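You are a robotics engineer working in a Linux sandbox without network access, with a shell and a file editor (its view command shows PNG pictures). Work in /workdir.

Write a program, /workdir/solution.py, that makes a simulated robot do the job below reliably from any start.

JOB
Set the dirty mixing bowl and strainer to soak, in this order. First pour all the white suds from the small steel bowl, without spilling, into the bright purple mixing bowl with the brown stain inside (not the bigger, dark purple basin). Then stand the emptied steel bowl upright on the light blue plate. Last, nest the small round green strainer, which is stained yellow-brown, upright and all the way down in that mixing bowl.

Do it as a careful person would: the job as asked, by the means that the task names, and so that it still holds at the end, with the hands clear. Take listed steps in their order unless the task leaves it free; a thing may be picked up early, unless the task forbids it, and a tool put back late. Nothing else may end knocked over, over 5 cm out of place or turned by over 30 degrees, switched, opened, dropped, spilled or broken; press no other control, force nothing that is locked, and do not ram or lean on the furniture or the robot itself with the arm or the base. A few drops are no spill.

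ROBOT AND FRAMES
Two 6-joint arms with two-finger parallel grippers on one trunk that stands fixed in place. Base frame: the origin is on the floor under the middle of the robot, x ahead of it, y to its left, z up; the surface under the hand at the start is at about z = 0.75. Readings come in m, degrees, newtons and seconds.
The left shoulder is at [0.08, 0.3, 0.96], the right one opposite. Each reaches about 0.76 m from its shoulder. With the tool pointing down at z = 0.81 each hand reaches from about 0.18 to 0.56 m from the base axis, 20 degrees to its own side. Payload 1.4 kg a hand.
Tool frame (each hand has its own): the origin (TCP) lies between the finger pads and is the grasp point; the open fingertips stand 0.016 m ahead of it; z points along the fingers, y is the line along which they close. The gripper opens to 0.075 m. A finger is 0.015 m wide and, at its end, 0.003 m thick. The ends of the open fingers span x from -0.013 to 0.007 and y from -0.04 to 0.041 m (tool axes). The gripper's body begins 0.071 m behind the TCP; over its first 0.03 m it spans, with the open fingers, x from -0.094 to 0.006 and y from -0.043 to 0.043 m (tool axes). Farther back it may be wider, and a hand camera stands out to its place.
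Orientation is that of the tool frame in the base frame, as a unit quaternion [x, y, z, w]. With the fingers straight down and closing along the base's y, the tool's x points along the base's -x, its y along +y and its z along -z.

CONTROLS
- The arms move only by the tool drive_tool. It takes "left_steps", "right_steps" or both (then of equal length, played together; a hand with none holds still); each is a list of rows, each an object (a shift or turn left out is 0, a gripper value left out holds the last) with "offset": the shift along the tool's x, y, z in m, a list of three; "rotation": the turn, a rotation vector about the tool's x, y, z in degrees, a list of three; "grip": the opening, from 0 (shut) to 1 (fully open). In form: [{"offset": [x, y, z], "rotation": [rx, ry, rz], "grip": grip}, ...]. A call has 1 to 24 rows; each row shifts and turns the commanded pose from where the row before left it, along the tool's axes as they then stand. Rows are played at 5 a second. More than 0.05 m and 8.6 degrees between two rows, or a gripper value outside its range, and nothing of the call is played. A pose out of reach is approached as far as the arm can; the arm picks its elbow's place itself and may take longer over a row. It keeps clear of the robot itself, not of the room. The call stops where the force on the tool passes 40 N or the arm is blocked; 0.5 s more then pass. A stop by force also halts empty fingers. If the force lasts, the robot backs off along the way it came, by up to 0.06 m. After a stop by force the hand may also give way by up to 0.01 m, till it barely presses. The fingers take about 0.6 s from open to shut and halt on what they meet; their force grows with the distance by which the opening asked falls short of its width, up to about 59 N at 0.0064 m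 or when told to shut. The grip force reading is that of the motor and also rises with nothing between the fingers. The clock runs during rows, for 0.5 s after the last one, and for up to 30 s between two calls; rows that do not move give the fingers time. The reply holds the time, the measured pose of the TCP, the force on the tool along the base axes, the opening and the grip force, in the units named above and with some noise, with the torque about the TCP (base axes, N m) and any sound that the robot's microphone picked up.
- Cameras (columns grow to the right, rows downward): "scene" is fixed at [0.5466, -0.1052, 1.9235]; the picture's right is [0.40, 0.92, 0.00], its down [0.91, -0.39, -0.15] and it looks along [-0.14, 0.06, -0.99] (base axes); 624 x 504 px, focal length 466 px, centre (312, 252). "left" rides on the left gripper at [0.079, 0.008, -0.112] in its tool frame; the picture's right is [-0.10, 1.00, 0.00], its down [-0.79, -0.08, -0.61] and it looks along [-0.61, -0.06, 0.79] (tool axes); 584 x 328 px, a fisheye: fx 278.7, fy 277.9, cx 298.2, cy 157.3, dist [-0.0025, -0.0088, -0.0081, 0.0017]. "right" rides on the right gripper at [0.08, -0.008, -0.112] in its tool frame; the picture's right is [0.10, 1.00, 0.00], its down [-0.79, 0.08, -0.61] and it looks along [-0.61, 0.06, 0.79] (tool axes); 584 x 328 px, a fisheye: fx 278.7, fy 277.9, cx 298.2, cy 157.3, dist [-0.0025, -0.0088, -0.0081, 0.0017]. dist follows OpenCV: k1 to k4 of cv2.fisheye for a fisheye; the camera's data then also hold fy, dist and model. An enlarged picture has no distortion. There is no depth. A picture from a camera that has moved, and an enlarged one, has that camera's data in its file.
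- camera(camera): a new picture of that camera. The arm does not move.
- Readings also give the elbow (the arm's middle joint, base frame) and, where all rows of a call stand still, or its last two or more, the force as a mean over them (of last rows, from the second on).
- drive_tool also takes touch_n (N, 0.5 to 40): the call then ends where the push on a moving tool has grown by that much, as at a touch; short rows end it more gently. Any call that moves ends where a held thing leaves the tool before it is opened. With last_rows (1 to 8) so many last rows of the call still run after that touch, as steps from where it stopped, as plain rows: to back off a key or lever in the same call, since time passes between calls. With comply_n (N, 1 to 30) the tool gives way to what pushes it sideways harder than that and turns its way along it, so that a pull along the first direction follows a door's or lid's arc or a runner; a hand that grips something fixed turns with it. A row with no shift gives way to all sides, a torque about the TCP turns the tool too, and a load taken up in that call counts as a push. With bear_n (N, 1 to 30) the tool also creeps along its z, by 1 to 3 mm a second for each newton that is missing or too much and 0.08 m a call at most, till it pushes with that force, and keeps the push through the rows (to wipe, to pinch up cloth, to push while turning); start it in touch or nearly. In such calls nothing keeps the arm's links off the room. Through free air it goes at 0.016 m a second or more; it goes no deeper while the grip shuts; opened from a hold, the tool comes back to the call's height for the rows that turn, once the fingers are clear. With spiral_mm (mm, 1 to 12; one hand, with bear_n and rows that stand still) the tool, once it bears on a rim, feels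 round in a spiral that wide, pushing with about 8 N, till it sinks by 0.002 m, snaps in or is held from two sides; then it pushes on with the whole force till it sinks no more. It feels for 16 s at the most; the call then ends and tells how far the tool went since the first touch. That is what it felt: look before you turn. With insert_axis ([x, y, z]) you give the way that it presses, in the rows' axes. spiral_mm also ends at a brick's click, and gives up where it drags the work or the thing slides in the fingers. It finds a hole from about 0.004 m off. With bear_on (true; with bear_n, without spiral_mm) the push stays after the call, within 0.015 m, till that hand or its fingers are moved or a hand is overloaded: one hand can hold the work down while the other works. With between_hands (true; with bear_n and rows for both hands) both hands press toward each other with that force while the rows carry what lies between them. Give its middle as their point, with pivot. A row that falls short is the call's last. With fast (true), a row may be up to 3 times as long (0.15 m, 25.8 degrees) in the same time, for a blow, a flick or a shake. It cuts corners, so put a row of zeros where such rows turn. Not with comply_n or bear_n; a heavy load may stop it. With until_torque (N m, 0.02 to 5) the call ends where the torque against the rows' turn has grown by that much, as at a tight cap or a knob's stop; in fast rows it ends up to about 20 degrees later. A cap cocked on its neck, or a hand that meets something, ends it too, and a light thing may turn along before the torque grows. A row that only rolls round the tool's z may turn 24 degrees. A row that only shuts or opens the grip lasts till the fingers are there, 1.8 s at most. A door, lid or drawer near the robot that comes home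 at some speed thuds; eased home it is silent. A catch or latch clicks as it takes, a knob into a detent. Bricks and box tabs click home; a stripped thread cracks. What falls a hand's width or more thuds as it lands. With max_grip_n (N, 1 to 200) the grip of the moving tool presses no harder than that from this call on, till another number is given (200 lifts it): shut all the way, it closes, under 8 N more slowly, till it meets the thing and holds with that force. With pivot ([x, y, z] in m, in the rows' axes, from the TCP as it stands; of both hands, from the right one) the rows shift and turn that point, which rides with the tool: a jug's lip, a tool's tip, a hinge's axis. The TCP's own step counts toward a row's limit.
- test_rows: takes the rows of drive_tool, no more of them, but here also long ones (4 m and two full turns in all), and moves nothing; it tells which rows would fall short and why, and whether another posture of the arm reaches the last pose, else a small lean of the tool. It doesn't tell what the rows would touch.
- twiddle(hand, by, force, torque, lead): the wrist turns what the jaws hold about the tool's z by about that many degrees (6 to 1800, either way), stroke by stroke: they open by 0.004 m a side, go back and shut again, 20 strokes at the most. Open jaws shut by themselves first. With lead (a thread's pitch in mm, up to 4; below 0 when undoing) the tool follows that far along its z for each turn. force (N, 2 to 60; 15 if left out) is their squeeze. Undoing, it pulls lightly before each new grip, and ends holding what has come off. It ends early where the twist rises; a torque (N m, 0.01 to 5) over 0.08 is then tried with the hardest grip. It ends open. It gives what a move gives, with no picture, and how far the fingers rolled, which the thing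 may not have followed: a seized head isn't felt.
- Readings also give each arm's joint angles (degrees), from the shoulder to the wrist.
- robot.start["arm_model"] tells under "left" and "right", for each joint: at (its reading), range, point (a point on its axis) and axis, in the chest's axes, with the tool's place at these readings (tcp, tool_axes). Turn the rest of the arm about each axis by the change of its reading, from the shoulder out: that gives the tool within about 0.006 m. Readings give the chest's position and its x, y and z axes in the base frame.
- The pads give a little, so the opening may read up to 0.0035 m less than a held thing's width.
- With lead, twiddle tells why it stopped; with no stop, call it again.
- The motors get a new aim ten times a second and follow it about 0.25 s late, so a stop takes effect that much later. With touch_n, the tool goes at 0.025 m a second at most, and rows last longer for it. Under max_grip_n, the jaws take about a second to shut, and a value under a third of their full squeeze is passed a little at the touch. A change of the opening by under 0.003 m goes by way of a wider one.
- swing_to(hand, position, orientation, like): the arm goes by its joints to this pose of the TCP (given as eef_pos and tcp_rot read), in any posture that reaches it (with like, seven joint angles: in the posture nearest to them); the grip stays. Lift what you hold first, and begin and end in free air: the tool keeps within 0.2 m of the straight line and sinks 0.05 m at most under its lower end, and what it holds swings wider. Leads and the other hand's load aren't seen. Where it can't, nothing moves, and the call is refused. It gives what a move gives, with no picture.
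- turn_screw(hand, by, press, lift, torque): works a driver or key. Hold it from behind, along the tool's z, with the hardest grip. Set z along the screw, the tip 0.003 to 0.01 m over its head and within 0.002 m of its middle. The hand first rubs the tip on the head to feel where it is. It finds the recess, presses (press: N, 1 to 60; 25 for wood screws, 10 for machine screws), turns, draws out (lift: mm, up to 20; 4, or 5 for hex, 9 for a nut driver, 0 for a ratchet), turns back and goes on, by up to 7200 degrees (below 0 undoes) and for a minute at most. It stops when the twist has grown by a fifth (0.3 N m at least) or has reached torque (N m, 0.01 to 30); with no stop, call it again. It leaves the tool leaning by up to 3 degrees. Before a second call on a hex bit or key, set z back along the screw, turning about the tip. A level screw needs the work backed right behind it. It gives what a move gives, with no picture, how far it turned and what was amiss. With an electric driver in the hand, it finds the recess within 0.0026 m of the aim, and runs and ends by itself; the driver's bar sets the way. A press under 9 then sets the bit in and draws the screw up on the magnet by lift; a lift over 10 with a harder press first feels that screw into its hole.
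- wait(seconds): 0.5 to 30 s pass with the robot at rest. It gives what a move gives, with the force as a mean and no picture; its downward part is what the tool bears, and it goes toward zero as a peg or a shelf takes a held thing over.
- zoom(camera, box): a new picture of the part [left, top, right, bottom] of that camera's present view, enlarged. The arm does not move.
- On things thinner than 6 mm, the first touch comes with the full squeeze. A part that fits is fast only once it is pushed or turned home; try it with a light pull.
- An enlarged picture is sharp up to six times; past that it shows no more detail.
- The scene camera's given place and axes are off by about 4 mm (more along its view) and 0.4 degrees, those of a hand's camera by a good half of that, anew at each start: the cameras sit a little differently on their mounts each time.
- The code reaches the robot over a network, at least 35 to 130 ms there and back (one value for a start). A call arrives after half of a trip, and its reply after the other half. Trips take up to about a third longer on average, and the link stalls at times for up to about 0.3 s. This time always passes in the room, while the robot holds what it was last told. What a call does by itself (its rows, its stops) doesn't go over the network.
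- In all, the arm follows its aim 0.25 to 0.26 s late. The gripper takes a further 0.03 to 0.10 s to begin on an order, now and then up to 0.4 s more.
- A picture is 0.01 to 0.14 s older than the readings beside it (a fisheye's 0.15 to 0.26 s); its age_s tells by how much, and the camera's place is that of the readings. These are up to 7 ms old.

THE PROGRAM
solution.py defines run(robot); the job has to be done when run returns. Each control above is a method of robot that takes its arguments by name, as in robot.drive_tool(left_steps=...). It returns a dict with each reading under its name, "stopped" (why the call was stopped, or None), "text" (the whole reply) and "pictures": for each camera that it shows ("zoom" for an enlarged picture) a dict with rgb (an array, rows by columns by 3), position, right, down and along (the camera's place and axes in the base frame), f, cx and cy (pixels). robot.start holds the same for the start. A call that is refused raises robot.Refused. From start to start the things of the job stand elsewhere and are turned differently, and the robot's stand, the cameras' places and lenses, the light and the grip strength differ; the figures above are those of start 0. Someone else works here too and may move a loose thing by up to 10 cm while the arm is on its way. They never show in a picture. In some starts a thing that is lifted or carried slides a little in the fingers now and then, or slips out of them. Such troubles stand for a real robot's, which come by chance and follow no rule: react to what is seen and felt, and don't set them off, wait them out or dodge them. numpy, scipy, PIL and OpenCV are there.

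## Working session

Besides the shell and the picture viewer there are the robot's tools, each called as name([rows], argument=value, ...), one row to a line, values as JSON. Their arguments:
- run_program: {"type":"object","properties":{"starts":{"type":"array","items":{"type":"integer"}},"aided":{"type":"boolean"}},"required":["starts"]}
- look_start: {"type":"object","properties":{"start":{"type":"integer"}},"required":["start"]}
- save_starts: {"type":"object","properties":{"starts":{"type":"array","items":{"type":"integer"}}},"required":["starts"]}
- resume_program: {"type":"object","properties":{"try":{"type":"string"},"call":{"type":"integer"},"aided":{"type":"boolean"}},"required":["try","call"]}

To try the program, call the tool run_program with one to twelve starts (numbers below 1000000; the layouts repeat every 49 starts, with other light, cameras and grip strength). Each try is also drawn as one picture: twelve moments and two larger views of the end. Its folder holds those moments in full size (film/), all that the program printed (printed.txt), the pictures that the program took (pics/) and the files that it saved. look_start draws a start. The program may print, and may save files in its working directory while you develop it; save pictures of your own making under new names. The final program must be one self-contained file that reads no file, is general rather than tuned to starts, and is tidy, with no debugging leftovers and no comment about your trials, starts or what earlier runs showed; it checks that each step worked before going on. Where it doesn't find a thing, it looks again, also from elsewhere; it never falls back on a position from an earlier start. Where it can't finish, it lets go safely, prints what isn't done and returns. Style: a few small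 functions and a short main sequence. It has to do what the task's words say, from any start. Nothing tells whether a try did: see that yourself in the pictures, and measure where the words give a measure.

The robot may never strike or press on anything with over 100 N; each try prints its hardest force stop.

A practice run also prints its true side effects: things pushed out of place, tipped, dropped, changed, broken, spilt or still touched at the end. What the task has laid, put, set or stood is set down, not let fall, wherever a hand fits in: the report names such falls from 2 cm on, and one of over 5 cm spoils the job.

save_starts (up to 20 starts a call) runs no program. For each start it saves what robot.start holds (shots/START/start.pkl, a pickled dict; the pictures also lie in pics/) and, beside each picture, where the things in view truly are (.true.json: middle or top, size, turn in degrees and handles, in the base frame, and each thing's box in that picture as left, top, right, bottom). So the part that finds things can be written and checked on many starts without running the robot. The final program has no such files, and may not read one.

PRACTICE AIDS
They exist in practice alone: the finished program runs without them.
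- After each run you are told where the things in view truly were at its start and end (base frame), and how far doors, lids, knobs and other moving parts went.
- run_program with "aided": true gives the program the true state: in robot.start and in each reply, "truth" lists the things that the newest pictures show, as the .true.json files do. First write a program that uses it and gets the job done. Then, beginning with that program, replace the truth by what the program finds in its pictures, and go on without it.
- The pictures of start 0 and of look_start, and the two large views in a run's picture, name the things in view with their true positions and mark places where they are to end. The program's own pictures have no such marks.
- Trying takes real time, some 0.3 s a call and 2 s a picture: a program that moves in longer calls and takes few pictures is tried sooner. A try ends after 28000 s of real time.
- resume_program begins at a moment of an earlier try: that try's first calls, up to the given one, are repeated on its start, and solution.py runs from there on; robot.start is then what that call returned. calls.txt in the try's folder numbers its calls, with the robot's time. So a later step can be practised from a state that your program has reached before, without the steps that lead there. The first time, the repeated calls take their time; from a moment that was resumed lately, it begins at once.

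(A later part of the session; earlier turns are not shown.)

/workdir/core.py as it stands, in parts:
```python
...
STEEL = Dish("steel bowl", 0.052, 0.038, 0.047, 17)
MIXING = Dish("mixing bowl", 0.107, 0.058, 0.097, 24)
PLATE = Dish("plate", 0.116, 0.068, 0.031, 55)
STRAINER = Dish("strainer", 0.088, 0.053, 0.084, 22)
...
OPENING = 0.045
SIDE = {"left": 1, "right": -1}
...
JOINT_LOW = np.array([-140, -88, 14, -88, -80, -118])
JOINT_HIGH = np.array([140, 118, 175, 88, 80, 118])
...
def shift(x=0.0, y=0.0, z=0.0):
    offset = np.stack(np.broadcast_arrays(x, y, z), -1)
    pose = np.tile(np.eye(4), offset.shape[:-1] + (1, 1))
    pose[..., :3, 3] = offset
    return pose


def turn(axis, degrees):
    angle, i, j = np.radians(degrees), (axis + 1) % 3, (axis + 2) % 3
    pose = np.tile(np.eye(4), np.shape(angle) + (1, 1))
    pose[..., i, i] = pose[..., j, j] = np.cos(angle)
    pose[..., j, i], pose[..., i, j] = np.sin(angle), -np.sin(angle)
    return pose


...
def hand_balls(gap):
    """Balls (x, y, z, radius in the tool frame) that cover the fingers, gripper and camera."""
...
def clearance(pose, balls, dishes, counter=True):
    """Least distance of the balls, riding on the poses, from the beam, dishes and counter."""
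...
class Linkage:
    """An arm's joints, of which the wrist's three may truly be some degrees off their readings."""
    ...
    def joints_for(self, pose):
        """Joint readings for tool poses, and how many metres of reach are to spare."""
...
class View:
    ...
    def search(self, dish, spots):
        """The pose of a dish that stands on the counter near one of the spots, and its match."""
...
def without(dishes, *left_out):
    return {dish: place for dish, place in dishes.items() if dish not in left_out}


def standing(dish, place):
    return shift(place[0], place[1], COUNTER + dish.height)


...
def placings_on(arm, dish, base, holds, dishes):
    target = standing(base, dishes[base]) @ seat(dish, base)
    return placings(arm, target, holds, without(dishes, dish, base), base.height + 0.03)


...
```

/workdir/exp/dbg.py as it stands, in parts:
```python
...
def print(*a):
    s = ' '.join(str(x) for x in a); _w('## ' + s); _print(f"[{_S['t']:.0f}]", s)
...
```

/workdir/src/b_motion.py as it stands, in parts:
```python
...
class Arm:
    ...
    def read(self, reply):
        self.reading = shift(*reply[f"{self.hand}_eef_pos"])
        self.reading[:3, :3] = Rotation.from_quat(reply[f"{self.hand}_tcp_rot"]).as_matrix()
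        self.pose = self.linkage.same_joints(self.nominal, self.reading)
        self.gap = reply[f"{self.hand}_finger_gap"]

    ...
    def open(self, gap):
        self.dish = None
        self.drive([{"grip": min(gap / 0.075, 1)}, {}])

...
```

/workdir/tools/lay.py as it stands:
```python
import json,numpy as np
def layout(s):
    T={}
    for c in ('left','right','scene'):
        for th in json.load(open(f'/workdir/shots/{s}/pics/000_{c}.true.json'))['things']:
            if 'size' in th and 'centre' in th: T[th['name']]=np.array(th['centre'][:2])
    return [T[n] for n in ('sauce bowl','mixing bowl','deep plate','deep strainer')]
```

```bash
cd /workdir && cat > tools/feas7.py <<'EOF'
import sys; sys.path.insert(0, '/workdir'); sys.path.insert(0, '/workdir/tools')
import core
from core import *
from lay import layout
from multiprocessing import Pool
SL=(-45,-30,-15,0,15,30,45)
class A:
    def __init__(s,h): s.hand=h; s.linkage=Linkage(h); s.offset=np.eye(4)
def one(s):
    arms=[A(h) for h in SIDE]
    L = layout(s); D = dict(zip((STEEL, MIXING, PLATE, STRAINER), [np.array(p[:2]) for p in (L.values() if isinstance(L, dict) else L)]))
    D[STEEL]=D[PLATE]
    out=f'start {s} {D[STRAINER]}\n'
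    tips=np.array([10,20,25,30,35,40,50,60]); YW=turn(Z,np.arange(90,270,3))
    for arm in arms:
        wall = shift(STRAINER.radius - 0.002) @ turn(Y, 180 + STRAINER.lean) @ shift(z=.005)
        holds = np.array([wall @ turn(Z, 90 * side * SIDE[arm.hand]) @ turn(Y, -slant) for side in (1, -1) for slant in SL])
        flatter = shift(STRAINER.radius) @ turn(Y, tips) @ shift(-STRAINER.radius)
        grasp = YW[:, None] @ flatter @ holds[:, None, None] @ shift(z=0.0001 * tips)
        P=standing(STRAINER,D[STRAINER])@grasp
        steps=np.array([P,P@shift(z=-.06)])
        q,sp=arm.linkage.joints_for(P)
        balls=hand_balls(OPENING)
        cl=clearance(steps,balls[balls[:,2]<-.03],without(D,STRAINER)).min(0)
        lim=np.minimum(q-JOINT_LOW,JOINT_HIGH-q).min(-1)
        later=placings_on(arm,STRAINER,MIXING,holds,D)[1].max(-1)
        for hi in range(len(holds)):
            row=[]; any_=0
            for ti in range(len(tips)):
                ok=(cl[hi,:,ti]>.018)&(lim[hi,:,ti]>10)
                k=np.argmax(np.where(ok,sp[hi,:,ti],-9))
                good=ok.any() and sp[hi,k,ti]>.015; any_+=good
                row.append(f'{1000*sp[hi,k,ti]:4.0f}/{1000*cl[hi,k,ti]:3.0f}' if good else '    -   ')
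            if any_: out+=f'  {arm.hand[0]} side{hi//len(SL)} sl{SL[hi%len(SL)]:4d} later {later[hi]:.2f} '+' '.join(row)+'\n'
    return out
for r in Pool(2).map(one,[int(a) for a in sys.argv[1:]]): print(r)
EOF
python3 tools/feas7.py 12 30 8 7 5 28
```

```text
start 12 [0.777 0.037]
  l side0 sl -30 later 1.05     -        -        -        -        -      15/ 19     -        -   
  l side0 sl -15 later 1.07     -        -        -        -        -      23/ 20     -        -   
  l side0 sl   0 later 1.07     -        -        -        -      22/ 23   31/ 22     -        -   
  l side0 sl  15 later 1.07     -        -        -      19/ 27   29/ 24   38/ 23     -        -   
  l side0 sl  30 later 1.07     -      16/ 19   24/ 20   29/ 21   37/ 19     -        -        -   
  l side1 sl -45 later 1.01     -        -        -        -        -        -        -      24/ 19
  l side1 sl -30 later 1.06     -        -        -        -        -        -        -      31/ 22
  l side1 sl -15 later 1.07     -        -        -        -        -        -        -      36/ 20
  l side1 sl   0 later 1.07     -        -        -        -        -        -        -      37/ 20
  l side1 sl  15 later 1.07     -        -        -        -        -        -        -      35/ 18
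  l side1 sl  30 later 1.07     -        -        -        -        -        -        -      20/ 23
  r side0 sl   0 later 1.06     -        -        -        -        -      15/ 27     -        -   
  r side0 sl  15 later 1.07     -        -        -        -      17/ 19   26/ 18     -        -   
  r side0 sl  30 later 1.07     -        -        -        -      22/ 19     -        -        -   
  r side1 sl -30 later 1.05     -        -        -        -        -        -      21/ 18   20/ 18
  r side1 sl -15 later 1.05     -        -        -        -        -        -      26/ 18   20/ 24
  r side1 sl   0 later 1.05     -        -        -        -        -        -      19/ 20   22/ 23
  r side1 sl  15 later 1.07     -        -        -        -        -        -        -      21/ 22
  r side1 sl  30 later 1.07     -        -        -        -        -        -        -      17/ 20

start 30 [0.772 0.026]
  l side0 sl -45 later 1.01     -        -      20/ 21   26/ 19   32/ 20   36/ 22     -        -   
  l side0 sl -30 later 1.07     -      25/ 18   26/ 18   30/ 19   33/ 26   40/ 26     -        -   
  l side0 sl -15 later 1.07     -      24/ 20   30/ 19   33/ 22   39/ 26   47/ 25     -        -   
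  l side0 sl   0 later 1.07     -      18/ 26   32/ 18   37/ 24   49/ 19   18/ 19     -        -   
  l side0 sl  15 later 1.07     -      17/ 26   32/ 20   41/ 18     -        -        -        -   
  l side0 sl  30 later 1.07     -      22/ 19     -        -        -        -        -        -   
  l side1 sl -45 later 0.98     -        -        -        -        -        -      40/ 21   38/ 22
  l side1 sl -30 later 1.07     -        -        -        -        -        -      53/ 27   52/ 25
  l side1 sl -15 later 1.07     -        -        -        -        -        -      58/ 25   64/ 19
  l side1 sl   0 later 1.07     -        -        -        -        -      53/ 22   59/ 27   67/ 20
  l side1 sl  15 later 1.07     -        -      22/ 20     -      38/ 19   42/ 24   57/ 25   67/ 21
  l side1 sl  30 later 1.07     -      22/ 21     -      28/ 18   34/ 19   37/ 22   53/ 20   63/ 20
  l side1 sl  45 later 1.07     -        -        -      18/ 20   30/ 18   31/ 20   37/ 26   56/ 18
  r side0 sl -45 later 1.01     -        -        -      17/ 24   22/ 24   28/ 20     -        -   
  r side0 sl -30 later 1.06     -        -      15/ 22   21/ 24   28/ 22   35/ 23     -        -   
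  r side0 sl -15 later 1.07     -        -      15/ 21   25/ 19   33/ 23   41/ 22     -        -   
  r side0 sl   0 later 1.07     -        -        -      25/ 21   35/ 24   16/ 20     -        -   
  r side0 sl  15 later 1.07     -        -        -      27/ 19     -        -        -        -   
  r side1 sl -45 later 0.97     -        -        -        -        -        -      31/ 21   30/ 22
  r side1 sl -30 later 1.06     -        -        -        -        -      39/ 20   44/ 23   44/ 21
  r side1 sl -15 later 1.07     -        -      16/ 21   27/ 22   34/ 25   42/ 22   51/ 21   52/ 27
  r side1 sl   0 later 1.07     -        -        -      24/ 22   35/ 20   45/ 18   54/ 22   56/ 27
  r side1 sl  15 later 1.07     -        -        -      21/ 21   30/ 24   41/ 21   54/ 22   57/ 28
  r side1 sl  30 later 1.07     -        -        -      20/ 22   28/ 23   38/ 19   47/ 25   54/ 25
  r side1 sl  45 later 1.07     -        -        -        -      25/ 22   28/ 25   40/ 23   47/ 22

start 8 [ 0.767 -0.035]
  l side0 sl   0 later 1.07     -        -        -        -        -      18/ 25     -        -   
  l side0 sl  15 later 1.07     -        -        -        -      16/ 27   25/ 23     -        -   
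  l side0 sl  30 later 1.07     -        -        -      19/ 19   23/ 18     -        -        -   
  l side1 sl -30 later 1.07     -        -        -        -        -        -        -      18/ 23
  l side1 sl -15 later 1.05     -        -        -        -        -        -        -      23/ 22
  l side1 sl   0 later 1.07     -        -        -        -        -        -        -      25/ 22
  l side1 sl  15 later 1.07     -        -        -        -        -        -        -      23/ 20
  r side0 sl -45 later 1.01     -        -        -        -        -      23/ 20     -        -   
  r side0 sl -30 later 1.06     -        -        -      16/ 19   25/ 19   33/ 20     -        -   
  r side0 sl -15 later 1.07     -        -        -      21/ 25   32/ 22   41/ 21     -        -   
  r side0 sl   0 later 1.07     -        -      20/ 23   33/ 19   39/ 24   48/ 23     -        -   
  r side0 sl  15 later 1.07     -      17/ 23   28/ 24   40/ 19   46/ 26   54/ 23     -        -   
  r side0 sl  30 later 1.07     -      28/ 19   37/ 21   43/ 21   52/ 18     -        -        -   
  r side1 sl -45 later 1.01     -        -        -        -        -        -        -      39/ 20
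  r side1 sl -30 later 1.05     -        -        -        -        -        -        -      47/ 22
  r side1 sl -15 later 1.07     -        -        -        -        -        -        -      53/ 21
  r side1 sl   0 later 1.07     -        -        -        -        -        -        -      54/ 21
  r side1 sl  15 later 1.07     -        -        -        -        -        -        -      53/ 19
  r side1 sl  30 later 1.07     -        -        -        -        -        -        -      40/ 26

start 7 [ 0.761 -0.013]
  l side0 sl -45 later 1.01     -        -      21/ 25   27/ 23   32/ 24   40/ 19     -        -   
  l side0 sl -30 later 1.07     -      23/ 21   26/ 22   31/ 24   39/ 21   45/ 22     -        -   
  l side0 sl -15 later 1.07     -      19/ 24   28/ 21   37/ 19   44/ 22   52/ 21     -        -   
  l side0 sl   0 later 1.07     -        -      28/ 20   39/ 21   48/ 23   22/ 20     -        -   
  l side0 sl  15 later 1.07     -        -      28/ 22   41/ 20     -        -        -        -   
  l side0 sl  30 later 1.07     -      17/ 19     -        -        -        -        -        -   
  l side1 sl -45 later 0.95     -        -        -        -        -        -      43/ 21   41/ 21
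  l side1 sl -30 later 1.03     -        -        -        -        -        -      56/ 21   55/ 19
  l side1 sl -15 later 1.07     -      19/ 18     -        -        -      54/ 20   63/ 19   63/ 22
  l side1 sl   0 later 1.07     -        -      25/ 20   36/ 22   47/ 20   53/ 26   65/ 19   67/ 22
  l side1 sl  15 later 1.07     -        -      24/ 19   32/ 22   40/ 24   50/ 21   64/ 22   67/ 21
  l side1 sl  30 later 1.07     -      17/ 19   20/ 20   29/ 23   36/ 23   47/ 19   55/ 25   64/ 20
  l side1 sl  45 later 1.07     -      29/ 19   16/ 22   29/ 19   33/ 22   35/ 25   48/ 22     -   
  r side0 sl -45 later 1.01     -      21/ 30   33/ 26   39/ 24   44/ 24   51/ 20     -        -   
  r side0 sl -30 later 1.07     -      31/ 25   38/ 23   43/ 25   51/ 22   57/ 23     -        -   
  r side0 sl -15 later 1.07     -      29/ 26   39/ 22   48/ 20   55/ 23   64/ 22   21/ 19   15/ 19
  r side0 sl   0 later 1.07     -      23/ 31   38/ 20   50/ 21   59/ 24   43/ 18   20/ 24   23/ 18
  r side0 sl  15 later 1.07     -      22/ 32   38/ 23   52/ 20   26/ 21   26/ 21   27/ 22   28/ 20
  r side0 sl  30 later 1.07     -      27/ 18     -      19/ 20   27/ 18   24/ 24   21/ 27   20/ 25
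  r side1 sl -45 later 0.95     -        -        -        -        -        -      55/ 21   52/ 22
  r side1 sl -30 later 1.03     -        -        -        -        -        -      68/ 22   67/ 20
  r side1 sl -15 later 1.07     -      29/ 19   42/ 22     -        -      65/ 21   74/ 20   74/ 25
  r side1 sl   0 later 1.07     -      23/ 21   36/ 20   47/ 23   59/ 21   65/ 27   77/ 21   79/ 26
  r side1 sl  15 later 1.07     -      21/ 18   36/ 19   44/ 22   52/ 24   62/ 22   76/ 23   79/ 27
  r side1 sl  30 later 1.07     -      27/ 19   32/ 20   42/ 23   49/ 24   59/ 19   67/ 26   80/ 18
  r side1 sl  45 later 1.07   16/ 31   39/ 19   29/ 22   41/ 19   46/ 23   55/ 18   61/ 23   69/ 23

start 5 [0.754 0.014]
  l side0 sl -45 later 0.95     -      28/ 24   35/ 21   41/ 19   46/ 20   50/ 22     -        -   
  l side0 sl -30 later 1.00     -      35/ 21   41/ 18   45/ 20   53/ 18   60/ 19     -        -   
  l side0 sl -15 later 1.05     -      36/ 21   43/ 18   48/ 24   58/ 19   67/ 18     -        -   
  l side0 sl   0 later 1.07     -      30/ 26   43/ 21   51/ 26   63/ 21   72/ 19   17/ 22     -   
  l side0 sl  15 later 1.07     -      29/ 25   45/ 19   23/ 20   16/ 22     -      24/ 19     -   
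  l side0 sl  30 later 1.07     -        -        -        -      17/ 20   22/ 19   18/ 27   17/ 28
  l side0 sl  45 later 1.05     -        -        -        -        -        -        -      18/ 18
  l side1 sl -45 later 0.96     -        -        -        -        -        -      58/ 21   56/ 22
  l side1 sl -30 later 1.05     -        -        -        -        -        -      71/ 21   70/ 21
  l side1 sl -15 later 1.07     -        -        -        -        -        -      77/ 20   77/ 26
  l side1 sl   0 later 1.07     -        -        -        -        -      67/ 21   79/ 22   81/ 27
  l side1 sl  15 later 1.07     -      16/ 24   32/ 22   40/ 23   53/ 19   58/ 25   72/ 26   81/ 24
  l side1 sl  30 later 1.07     -        -      21/ 24   36/ 22   49/ 18   52/ 23   68/ 21   78/ 20
  l side1 sl  45 later 1.07   22/ 18     -      20/ 21   25/ 25   37/ 25   47/ 21   61/ 19   64/ 26
  r side0 sl -45 later 1.01     -      21/ 19   22/ 23   28/ 21   33/ 22   37/ 22     -        -   
  r side0 sl -30 later 1.07     -      22/ 22   28/ 20   32/ 22   40/ 20   47/ 21     -        -   
  r side0 sl -15 later 1.07     -      25/ 18   31/ 19   35/ 26   46/ 21   54/ 20     -        -   
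  r side0 sl   0 later 1.07     -      19/ 24   33/ 18   42/ 19   50/ 23   60/ 19     -        -   
  r side0 sl  15 later 1.07     -      18/ 26   33/ 20   17/ 18     -        -        -        -   
  r side1 sl -45 later 0.96     -        -        -        -        -        -      46/ 21   44/ 22
  r side1 sl -30 later 1.05     -        -        -        -        -        -      59/ 24   58/ 24
  r side1 sl -15 later 1.07     -        -        -        -        -        -      65/ 23   65/ 28
  r side1 sl   0 later 1.07     -        -        -        -        -      54/ 23   67/ 25   73/ 18
  r side1 sl  15 later 1.07     -        -      19/ 24   27/ 25   40/ 21   51/ 18   65/ 19   74/ 19
  r side1 sl  30 later 1.07     -        -      15/ 19   22/ 24   35/ 20   39/ 25   55/ 23   65/ 22
  r side1 sl  45 later 1.07     -        -        -      20/ 19   32/ 19   33/ 23   48/ 21   58/ 20

start 28 [0.749 0.008]
  l side0 sl -45 later 0.99     -      31/ 30   44/ 27   49/ 25   58/ 18   61/ 22   18/ 20     -   
  l side0 sl -30 later 1.05     -      41/ 25   48/ 23   53/ 26   61/ 24   67/ 25   22/ 25   16/ 24
  l side0 sl -15 later 1.07     -      38/ 25   49/ 22   58/ 21   65/ 25   74/ 24   32/ 22   26/ 22
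  l side0 sl   0 later 1.07     -      32/ 31   47/ 20   59/ 22   69/ 25   53/ 18   31/ 27   34/ 21
  l side0 sl  15 later 1.07     -      31/ 31   47/ 23   46/ 19   37/ 21   37/ 22   38/ 24   39/ 22
  l side0 sl  30 later 1.07     -      30/ 18   21/ 21   30/ 20   38/ 18   35/ 25   42/ 20   31/ 30
  l side0 sl  45 later 1.07     -      15/ 22   21/ 21   25/ 21   29/ 20   32/ 20   34/ 21   31/ 22
  l side1 sl -45 later 0.94     -        -        -        -        -        -      64/ 21   62/ 22
  l side1 sl -30 later 1.02     -        -        -        -        -        -      77/ 26   76/ 25
  l side1 sl -15 later 1.05     -        -      51/ 21     -      70/ 19   75/ 25   84/ 24   87/ 18
  l side1 sl   0 later 1.07     -      32/ 19   46/ 19   57/ 22   69/ 20   78/ 20   87/ 26   92/ 19
  l side1 sl  15 later 1.07     -      29/ 20   43/ 22   54/ 22   62/ 25   73/ 23   86/ 23   93/ 20
  l side1 sl  30 later 1.07     -      31/ 19   43/ 18   52/ 22   59/ 24   69/ 20   83/ 19   90/ 19
  l side1 sl  45 later 1.07   25/ 26   37/ 18   40/ 21   52/ 18   56/ 24   65/ 19   71/ 25   78/ 23
  r side0 sl -45 later 1.01     -      27/ 19   28/ 23   35/ 21   40/ 22   44/ 22     -        -   
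  r side0 sl -30 later 1.07     -      33/ 19   34/ 20   39/ 22   47/ 19   54/ 20     -        -   
  r side0 sl -15 later 1.07     -      32/ 21   38/ 20   42/ 25   52/ 20   61/ 19     -        -   
  r side0 sl   0 later 1.07     -      26/ 26   40/ 19   49/ 19   57/ 21   26/ 19     -        -   
  r side0 sl  15 later 1.07     -      25/ 27   40/ 21   30/ 18   17/ 19   15/ 19   15/ 19     -   
  r side1 sl -45 later 0.95     -        -        -        -        -        -      53/ 21   50/ 22
  r side1 sl -30 later 1.03     -        -        -        -        -        -      66/ 21   64/ 19
  r side1 sl -15 later 1.05     -        -        -        -        -        -      71/ 18   72/ 24
  r side1 sl   0 later 1.07     -        -        -        -        -      61/ 24   73/ 19   75/ 25
  r side1 sl  15 later 1.07     -        -      30/ 20   40/ 19   46/ 21   57/ 19   72/ 19   75/ 26
  r side1 sl  30 later 1.07     -      28/ 19   21/ 21   36/ 19   42/ 21   45/ 24   61/ 23   71/ 22
  r side1 sl  45 later 1.07   18/ 23     -      21/ 19   26/ 21   38/ 20   39/ 23   54/ 20   64/ 20
```

```bash
cd /workdir && python3 - <<'EOF'
import glob,re,pickle,numpy as np,sys
sys.path.insert(0,'.')
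rows=[]
for f in sorted(glob.glob('runs/01[3-6]_*/trace.txt')+glob.glob('runs/021_*/trace.txt')):
    L=open(f).read().split('\n'); seq=[]
    for i,l in enumerate(L):
        m=re.search(r'sight strainer ([\d.-]+) d=\[(.*?)\]',l)
        if m: seq.append(f"{m[1]}[{','.join(x.rstrip('.') for x in m[2].split())}]")
        if 'Mishap' in l: seq.append('M:'+l.split('Mishap: ')[1][4:22])
        m=re.search(r'nest_strainer/take/pinch/shut (\w).*q=\[(.*?)\].*str=.*?/(\d+)',l)
        if m: seq.append(f"SHUT {m[1]} elbow {m[2].split()[2]} tilt {m[3]}")
    print(f[5:-10],' '.join(seq)[:300])
EOF
```

```text
013_start18 M:strainer has been  0.58[7,-6,4] 0.52[-1,-2,1] 0.52[-1,0,0] SHUT l elbow 57 tilt 21 0.32[0,-18,13]
013_start2 M:right arm was stop 0.59[-2,-11,7] 0.16[0,3,-4] M:hand does not see  0.62[-5,-10,4] 0.66[0,2,-1] 0.67[1,3,-0] SHUT l elbow 64 tilt 1 0.69[1,1,3]
013_start20 M:steel bowl has bee 0.62[-5,-18,14] 0.11[-2,4,2] M:hand does not see  0.60[-7,-20,12] 0.64[-2,1,1] 0.65[-1,4,-1] 0.66[-0,-0,1] SHUT l elbow 74 tilt 1 0.65[1,0,4]
013_start21 0.65[9,13,0] 0.63[2,2,-1] 0.63[0,-3,-0] SHUT l elbow 62 tilt 4 0.69[2,1,3]
013_start22 0.64[14,8,8] 0.60[-4,1,1] 0.60[-0,0,-0] SHUT r elbow 57 tilt 10 0.67[1,-3,3]
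013_start23 0.62[4,7,5] 0.62[-1,-0,1] 0.62[-1,-2,-1] SHUT r elbow 65 tilt 9 0.68[2,-0,2]
013_start24 0.65[3,2,-4] 0.64[2,3,0] 0.60[0,-1,-0] SHUT l elbow 50 tilt 10 0.66[1,1,3]
013_start25 0.62[-2,7,-13] 0.62[4,4,0] 0.64[3,0,1] SHUT l elbow 59 tilt 2 0.66[3,0,3]
013_start26 0.53[7,8,22] 0.52[-3,-5,-3] 0.45[-2,-1,2] SHUT r elbow 61 tilt 22 0.69[2,-3,2]
013_start27 0.62[-2,8,9] 0.60[-1,0,1] 0.61[-1,-2,-1] 0.60[-1,1,0] SHUT r elbow 63 tilt 10 0.68[2,-1,3]
013_start28 0.64[8,14,-7] 0.58[4,3,0] 0.52[2,0,0] SHUT l elbow 53 tilt 19 0.64[-1,2,5]
013_start29 0.56[7,-9,4] 0.54[2,-3,-3] 0.51[-1,-2,0] 0.51[-0,-6,-0] SHUT l elbow 49 tilt 32 0.66[-0,0,4]
014_start30 0.58[10,1,27] 0.58[-4,1,-0] 0.57[0,-3,-1] SHUT l elbow 59 tilt 29 0.72[1,-0,3]
014_start31 0.63[-7,-7,-0] 0.08[4,-7,5] M:hand does not see  0.62[-5,-8,-2] 0.58[2,2,0] 0.60[0,3,-0] 0.68[-0,0,3]
014_start32 0.65[8,-0,11] 0.61[-2,-3,1] 0.60[-3,1,-1] 0.58[1,2,2] SHUT r elbow 57 tilt 11 0.66[1,-1,3]
014_start33 0.60[-4,-5,11] 0.63[-0,-3,0] 0.61[-1,1,-1] SHUT r elbow 68 tilt 11 0.66[1,-2,2]
014_start34 0.57[1,-13,1] 0.52[0,-3,1] 0.50[-2,-3,-0] SHUT l elbow 57 tilt 31 0.62[0,2,5]
014_start35 M:strainer has been  0.62[2,8,5] 0.59[-2,1,-1] 0.60[-1,0,0] SHUT r elbow 69 tilt 2 0.65[-0,-1,4]
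014_start36 0.57[4,10,1] 0.60[-1,-1,1] 0.61[-1,-0,1] SHUT r elbow 51 tilt 11 0.68[0,-2,3]
014_start37 0.67[-20,17,6] 0.63[-5,-4,1] 0.62[-2,-7,-1] 0.67[1,-0,3] SHUT l elbow 101 tilt 1 0.38[-4,-6,18]
014_start38 0.63[4,8,3] 0.58[0,4,1] 0.55[-3,-2,1] 0.54[1,-1,1] SHUT l elbow 74 tilt 20 0.69[2,1,2]
014_start39 0.59[11,-11,9] 0.60[-1,3,0] 0.59[1,6,-1] 0.57[2,1,2] SHUT l elbow 66 tilt 20 0.69[1,-1,3]
014_start40 0.64[1,3,6] 0.66[1,6,-0] 0.69[1,0,1] 0.67[0,0,1] SHUT l elbow 54 tilt 0 0.68[3,1,2]
014_start45 0.61[3,-5,-4] 0.58[2,-1,1] 0.62[0,2,0] SHUT l elbow 76 tilt 3 0.63[2,-0,2]
015_start18 0.67[5,-5,4] 0.62[2,-2,0] 0.60[1,1,-0] SHUT r elbow 59 tilt 10
015_start2 0.56[-7,-13,-7] 0.58[-0,-0,1] 0.57[1,0,-0] SHUT l elbow 68 tilt 21
015_start30 M:hand does not see  M:hand does not see  M:hand does not see  M:hand does not see  M:hand does not see  M:hand does not see  M:hand does not see  M:hand does not see 
015_start37 M:hand does not see  M:hand does not see  M:hand does not see  M:hand does not see  M:hand does not see  M:hand does not see  M:hand does not see 
015_start42 M:strainer has been  0.65[8,7,-1] 0.64[-0,-0,1] 0.63[-1,-1,-0] SHUT l elbow 65 tilt 11
015_start43 0.60[-2,16,-8] 0.59[0,1,0] 0.62[2,-4,0] 0.60[0,0,1] SHUT r elbow 46 tilt 10
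015_start44 M:strainer has been  0.58[-6,-6,0] 0.63[-1,-0,0] 0.62[1,0,-0] SHUT l elbow 61 tilt 10
015_start46 0.56[-7,-8,-3] 0.57[-2,-0,3] 0.55[-0,1,0] SHUT l elbow 63 tilt 20
015_start47 0.67[18,-3,3] 0.62[2,-2,1] 0.60[2,3,-0] 0.61[1,2,-0] SHUT r elbow 35 tilt 8
015_start48 0.61[-7,1,1] 0.04[2,0,2] M:hand does not see  0.65[-11,-2,-1] 0.58[1,-1,-1] 0.58[1,2,-1] 0.61[1,2,0] SHUT l elbow 77 tilt 1
016_start0 0.63[8,3,-1] 0.10[-3,-1,1] M:hand does not see  0.67[4,10,-13] 0.62[2,1,2] 0.61[-0,-1,-1] SHUT l elbow 53 tilt 11
016_start10 0.60[-6,-0,2] 0.58[1,2,2] 0.54[-1,0,0] SHUT l elbow 61 tilt 21
016_start12 0.53[2,-3,-16] 0.53[5,1,1] 0.39[2,-10,3] M:hand does not see  0.60[3,5,-6] 0.61[2,3,0] 0.55[5,0,-0] 0.54[1,1,-0] SHUT l elbow 42 tilt 20
016_start15 0.60[-5,-5,3] 0.57[-3,-4,3] 0.58[-4,-2,2] 0.59[1,0,1] 0.60[0,0,-0] SHUT l elbow 66 tilt 10
016_start16 0.65[-10,9,-0] 0.63[1,-1,-1] 0.63[2,-1,-1] SHUT l elbow 90 tilt 2
016_start2 M:strainer has been  0.62[-5,-9,3] 0.60[1,-0,0] 0.63[1,2,-1] SHUT l elbow 56 tilt 3
016_start30 0.59[12,1,26] 0.58[-2,-1,2] 0.58[-2,-2,1] SHUT l elbow 60 tilt 30
016_start37 0.62[-11,3,-5] 0.64[-3,-1,1] 0.66[1,-4,-0] 0.68[-0,-0,2] 0.67[-0,2,-0]
016_start41 0.69[-5,-0,-3] 0.08[10,-0,11] M:hand does not see  0.71[-7,-9,2] 0.67[1,-1,-0] 0.65[1,0,-0] SHUT r elbow 102 tilt 2
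016_start45 0.60[-0,2,-2] 0.59[2,-2,0] 0.62[-0,0,1] SHUT l elbow 75 tilt 3
016_start6 0.60[-4,-6,30] 0.58[0,1,-0] 0.57[-1,1,1] SHUT l elbow 78 tilt 20
016_start8 0.63[7,-1,-1] 0.59[0,-2,1] 0.57[3,-1,-1] 0.57[2,0,-0] SHUT r elbow 44 tilt 20
021_start139 M:left arm fell shor M:left arm fell shor M:right arm fell sho M:left arm fell shor M:left arm fell shor M:left arm fell shor M:left arm fell shor M:left arm fell shor M:left arm fell shor M:left arm fell shor M:left arm fell shor M:left arm fell shor M:left arm fell shor M:left arm fell shor M:left
021_start188 M:left arm fell shor M:left arm fell shor M:right arm fell sho M:left arm fell shor M:left arm fell shor M:left arm fell shor M:left arm fell shor M:left arm fell shor M:left arm fell shor M:left arm fell shor M:left arm fell shor M:left arm fell shor M:left arm fell shor M:left arm fell shor M:left
021_start41 M:left arm fell shor M:left arm fell shor M:right arm fell sho M:left arm fell shor M:left arm fell shor M:left arm fell shor M:left arm fell shor M:left arm fell shor M:left arm fell shor M:left arm fell shor M:left arm fell shor M:left arm fell shor M:left arm fell shor M:left arm fell shor M:left
021_start51 0.61[9,-5,7] 0.60[1,3,2] 0.56[-2,0,0] SHUT l elbow 63 tilt 20
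021_start57 0.63[14,-9,-3] 0.59[1,-3,1] 0.54[3,0,-0] SHUT r elbow 48 tilt 21
021_start61 0.57[10,7,-13] 0.54[6,0,1] 0.38[1,-4,-24] M:hand does not see  0.51[13,10,3] 0.53[0,-3,2] 0.44[4,5,1] 0.44[0,3,0] 0.44[3,-0,-0] M:fingers did not ge 0.55[3,7,-5] 0.53[1,-1,1] 0.48[12,-18,4] 0.10[2,1,5] M:hand does not see  0.58[10,7,-1] 0.55[-2,1,1] 0.42[4,1,6] 0.51[-2,-1,-12] 0.43[1,0,10] M:fingers
021_start65 M:plate is not to be 0.65[5,4,-2] 0.62[1,-3,-0] 0.61[-1,-1,0] SHUT l elbow 88 tilt 2
021_start79 0.60[-0,1,-3] 0.55[1,-1,0] 0.57[-0,-2,1] SHUT r elbow 50 tilt 29
021_start83 0.57[5,-16,6] 0.52[0,-4,0] 0.51[-0,-2,0] SHUT l elbow 57 tilt 31
021_start86 M:plate is not to be 0.64[-4,0,-4] 0.67[2,-3,0] 0.66[0,-0,-1] SHUT l elbow 85 tilt 1
021_start90 M:left arm fell shor M:left arm fell shor M:right arm fell sho M:left arm fell shor M:left arm fell shor M:left arm fell shor M:left arm fell shor M:left arm fell shor M:left arm fell shor M:left arm fell shor M:left arm fell shor M:left arm fell shor M:left arm fell shor M:left arm fell shor M:left
021_start94 0.58[-6,0,1] 0.57[2,-1,1] 0.62[1,-1,-1]
```

```bash
cd /workdir && awk '$2>66 && $2<135' runs/021_start65/trace.txt | cut -c1-200 | grep -v "search mixing\|search strainer" | head -70; grep "search plate" runs/021_start86/trace.txt runs/021_start94/trace.txt | cut -c1-140 | head -50
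```

```text
 49   68.6 pour_suds l n=20 p=[0.346 0.341 0.923] q=[ 17  10 107  66 -29  72] g=0.0035 F=3 lag=[2 0 1]/[-1  0  0] steel=[0.311, 0.311, 0.913]/2 
 50   68.6     suds_are_poured/survey/search plate 0.24 [0.055 0.512]
 50   68.6 ## white 1.0 stain 0.0
 51   68.6     rests_on/survey/search plate 0.24 [0.055 0.512]
 52   73.2 rests_on/survey/swing_aside l n=12 p=[0.3   0.462 0.923] q=[ 43  11 106  67 -29  73] g=0.0035 F=1 lag=[0 0 0]/[-1  0  1] steel=[0.283, 0.417, 0.912]/2 
 54   76.1 rests_on/survey/park/travel r n=11 p=[ 0.194 -0.459  1.067] q=[-50 -59 134  43  -1   1] g=0.0749 F=2 lag=[0 0 1]/[0 0 0] 
 55   76.1     rests_on/survey/search plate 0.23 [0.295 0.265]
 56   80.0 rests_on/survey/swing_aside l n=12 p=[0.203 0.552 0.921] q=[ 69  11 106  66 -29  73] g=0.0035 F=3 lag=[ 0 -2  1]/[0 0 0] steel=[0.209, 0.5, 0.909]/1 
 58   82.8 rests_on/survey/park/travel r n=11 p=[ 0.026 -0.505  1.063] q=[-99 -58 134  43   0   0] g=0.0749 F=4 lag=[-3 -1  7]/[-1  0  0] steel=[0.209, 0.5, 0.91]/1 
 59   82.8     rests_on/survey/search plate 0.23 [0.295 0.266]
 61   87.1 rests_on/survey/travel r n=14 p=[ 0.158 -0.475  1.02 ] q=[-60 -11 105  80  -1   0] g=0.0749 F=1 lag=[ 0 -1  1]/[0 0 0] 
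 62   87.1     rests_on/survey/search plate 0.17 [ 0.887 -0.409]
 64   90.1 rests_on/survey/travel r n=10 p=[ 0.252 -0.372  1.017] q=[-20  -9 104  80   0   0] g=0.0749 F=2 lag=[-2  1  0]/[0 0 0] 
 65   90.1     rests_on/survey/search plate 0.16 [ 0.881 -0.688]
 67   93.1 rests_on/survey/travel r n=10 p=[ 0.249 -0.23   1.016] q=[ 20 -10 105  80   0   0] g=0.0749 F=3 lag=[-3  0 -1]/[0 0 0] 
 68   93.1     rests_on/survey/search plate 0.24 [0.326 0.338]
 70   95.9 rests_on/survey/travel r n=9 p=[ 0.156 -0.129  1.015] q=[ 60 -10 105  80   0   0] g=0.0749 F=2 lag=[ 1  2 -1]/[0 0 0] steel=[0.209, 0.501, 0.91]/1 
 71   95.9     rests_on/survey/search plate 0.24 [0.333 0.301]
 73  100.3 rests_on/survey/park/travel r n=17 p=[ 0.268 -0.299  1.07 ] q=[  1 -58 133  43  -1   1] g=0.0749 F=4 lag=[ 1  1 -1]/[0 0 0] 
 73  100.3 ## Mishap: the plate is not to be seen
 74  101.5 back_off l n=3 p=[0.203 0.55  0.921] q=[ 70  11 106  67 -30  73] g=0.0035 F=4 lag=[1 0 1]/[-1 -1  0] steel=[0.209, 0.498, 0.91]/0 
 76  103.8 stand_on_plate/set_down/travel l n=9 p=[0.027 0.56  0.86 ] q=[106  14 118  59 -29  86] g=0.0035 F=2 lag=[ 1 -1 -3]/[-1  0  0] steel=[0.059, 0.511, 0.848]/1 
 77  103.8     #23 check_hold steel bowl 0.74 d=[-2.  2.  0.] dn=[-1. -0.] n=[ 0. -1.] tcp r=50 z=-9
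 78  103.8     stand_on_plate/set_down/line_up/check_unmoved/search plate 0.30 [0.054 0.511]
 78  103.8     #24 line_up steel bowl 0.43 d=[ 3. -5. -0.] dn=[ 0. -1.] n=[ 1. -0.] tcp r=6 z=-0
 78  103.8     #23 sight plate 0.30 d=[-4.  4.  4.] dn=[3. 3.] n=[3. 3.] tcp r=11 z=83
 79  107.2 stand_on_plate/set_down/move l n=7 p=[0.026 0.563 0.824] q=[105  21 118  53 -26  81] g=0.0035 F=3 lag=[ 0  3 -1]/[0 0 0] steel=[0.059, 0.514, 0.815]/5 
 80  108.3 stand_on_plate/set_down/move l n=3 p=[0.025 0.569 0.825] q=[104  21 118  52 -26  80] g=0.0035 F=2 lag=[0 1 0]/[0 0 0] steel=[0.058, 0.52, 0.814]/5 
 81  108.3     #25 check_hold steel bowl 0.75 d=[-2. -1. -1.] dn=[0. 0.] n=[3. 3.] tcp r=52 z=-8
 81  108.3     #25 sight plate 0.20 d=[ 1. -0.  0.] dn=[-1.  0.] n=[2. 4.] tcp r=2 z=49
 82  110.2 stand_on_plate/set_down/move l n=5 p=[0.023 0.571 0.812] q=[105  24 118  50 -26  81] g=0.0035 F=1 lag=[ 1 -2 -2]/[-1 -1  0] steel=[0.056, 0.522, 0.801]/4 
 83  111.3 stand_on_plate/set_down/move l n=3 p=[0.023 0.567 0.808] q=[105  24 119  50 -26  82] g=0.0035 F=2 lag=[ 2 -2 -1]/[-1 -1  0] steel=[0.057, 0.519, 0.798]/4 
 84  111.3     #26 check_hold steel bowl 0.72 d=[ 1. -1. -0.] dn=[ 0. -0.] n=[2. 4.] tcp r=51 z=-7
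 85  112.8 stand_on_plate/set_down/move l n=4 p=[0.023 0.566 0.798] q=[105  25 119  48 -27  83] g=0.0035 F=1 lag=[ 2 -2 -2]/[ 0 -1  0] steel=[0.057, 0.517, 0.788]/4 
 86  112.8     #27 check_hold steel bowl 0.72 d=[-0. -1. -0.] dn=[-0.  1.] n=[2. 3.] tcp r=52 z=-7
 87  114.2 stand_on_plate/set_down/let_go/open l n=2 p=[0.024 0.565 0.797] q=[105  26 119  48 -27  83] g=0.0246 F=1 lag=[ 1 -1  0]/[0 0 0] steel=[0.056, 0.514, 0.777]/0 
 88  116.5 stand_on_plate/set_down/let_go l n=9 p=[0.01  0.565 0.838] q=[108  22 113  60 -27  86] g=0.0246 F=2 lag=[-2  2  4]/[0 0 0] 
 90  118.9 stand_on_plate/set_down/rise l n=8 p=[0.01  0.565 0.887] q=[108  18 107  70 -27  86] g=0.0246 F=1 lag=[-2  1  5]/[1 1 0] 
 92  123.2 rests_on/survey/park/travel l n=19 p=[0.268 0.299 1.07 ] q=[ -1 -57 132  44   1   0] g=0.0246 F=2 lag=[ 0 -1 -1]/[0 0 0] 
 93  123.2     rests_on/survey/search steel bowl 0.47 [0.052 0.518]
 93  123.2     rests_on/survey/search plate 0.35 [0.056 0.51 ]
 95  127.2 rests_on/survey/park/travel l n=11 p=[0.195 0.459 1.071] q=[ 50 -58 133  43  -1   0] g=0.0246 F=2 lag=[ 0  1 -3]/[0 0 0] 
 97  130.0 rests_on/survey/park/travel r n=11 p=[ 0.194 -0.459  1.069] q=[-49 -58 133  43   0   0] g=0.0749 F=1 lag=[1 0 0]/[0 0 0] 
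 98  130.0     rests_on/survey/search steel bowl 0.38 [0.007 0.325]
 98  130.0     rests_on/survey/search plate 0.23 [0.295 0.265]
100  133.8 rests_on/survey/park/travel l n=11 p=[0.023 0.507 1.067] q=[100 -58 133  43   0   0] g=0.0246 F=2 lag=[ 0 -2  0]/[0 0 0] 
runs/021_start86/trace.txt:  0    0.0     search plate 0.33 [0.103 0.505]
runs/021_start86/trace.txt:  9   12.4     pour_suds/survey/search plate 0.35 [0.105 0.504]
runs/021_start86/trace.txt: 13   19.1     pour_suds/take/check_unmoved/search plate 0.49 [0.105 0.505]
runs/021_start86/trace.txt: 32   41.5     pour_suds/line_up/check_unmoved/search plate 0.25 [0.105 0.505]
runs/021_start86/trace.txt: 36   44.4     pour_suds/check_unmoved/search plate 0.24 [0.105 0.505]
runs/021_start86/trace.txt: 43   65.1     suds_are_poured/survey/search plate 0.22 [0.105 0.505]
runs/021_start86/trace.txt: 44   65.1     rests_on/survey/search plate 0.22 [0.105 0.505]
runs/021_start86/trace.txt: 48   72.7     rests_on/survey/search plate 0.27 [0.106 0.502]
runs/021_start86/trace.txt: 52   79.5     rests_on/survey/search plate 0.24 [0.302 0.256]
runs/021_start86/trace.txt: 55   84.2     rests_on/survey/search plate 0.16 [ 0.879 -0.358]
runs/021_start86/trace.txt: 58   87.3     rests_on/survey/search plate 0.15 [ 0.852 -0.676]
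runs/021_start86/trace.txt: 61   90.5     rests_on/survey/search plate 0.24 [0.278 0.339]
runs/021_start86/trace.txt: 64   93.5     rests_on/survey/search plate 0.18 [0.326 0.338]
runs/021_start86/trace.txt: 71  101.8     stand_on_plate/set_down/line_up/check_unmoved/search plate 0.49 [0.105 0.505]
runs/021_start86/trace.txt: 85  120.1     rests_on/survey/search plate 0.39 [0.104 0.505]
runs/021_start86/trace.txt: 86  120.1     rests_on/survey/search plate 0.39 [0.103 0.506]
runs/021_start86/trace.txt: 90  127.4     nest_strainer/take/check_unmoved/search plate 0.35 [0.104 0.505]
runs/021_start86/trace.txt:109  147.7     nest_strainer/set_down/line_up/check_unmoved/search plate 0.24 [0.105 0.505]
runs/021_start86/trace.txt:126  170.1     rests_on/survey/search plate 0.38 [0.105 0.505]
runs/021_start94/trace.txt:  0    0.0     search plate 0.42 [0.096 0.486]
runs/021_start94/trace.txt:  9   12.1     pour_suds/survey/search plate 0.47 [0.095 0.486]
runs/021_start94/trace.txt: 13   18.5     pour_suds/take/check_unmoved/search plate 0.55 [0.094 0.486]
runs/021_start94/trace.txt: 35   41.0     pour_suds/line_up/check_unmoved/search plate 0.38 [0.095 0.486]
runs/021_start94/trace.txt: 39   43.6     pour_suds/check_unmoved/search plate 0.38 [0.096 0.486]
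runs/021_start94/trace.txt: 46   64.0     suds_are_poured/survey/search plate 0.39 [0.095 0.486]
runs/021_start94/trace.txt: 47   64.0     rests_on/survey/search plate 0.38 [0.096 0.486]
runs/021_start94/trace.txt: 51   70.6     stand_on_plate/set_down/line_up/check_unmoved/search plate 0.39 [0.094 0.486]
runs/021_start94/trace.txt: 66   89.3     rests_on/survey/search plate 0.50 [0.094 0.486]
runs/021_start94/trace.txt: 67   89.3     rests_on/survey/search plate 0.50 [0.093 0.488]
runs/021_start94/trace.txt: 71   96.5     nest_strainer/take/check_unmoved/search plate 0.32 [0.096 0.49 ]
runs/021_start94/trace.txt: 89  115.0     nest_strainer/set_down/line_up/check_unmoved/search plate 0.33 [0.093 0.487]
runs/021_start94/trace.txt:106  136.7     rests_on/survey/search plate 0.50 [0.094 0.486]
```

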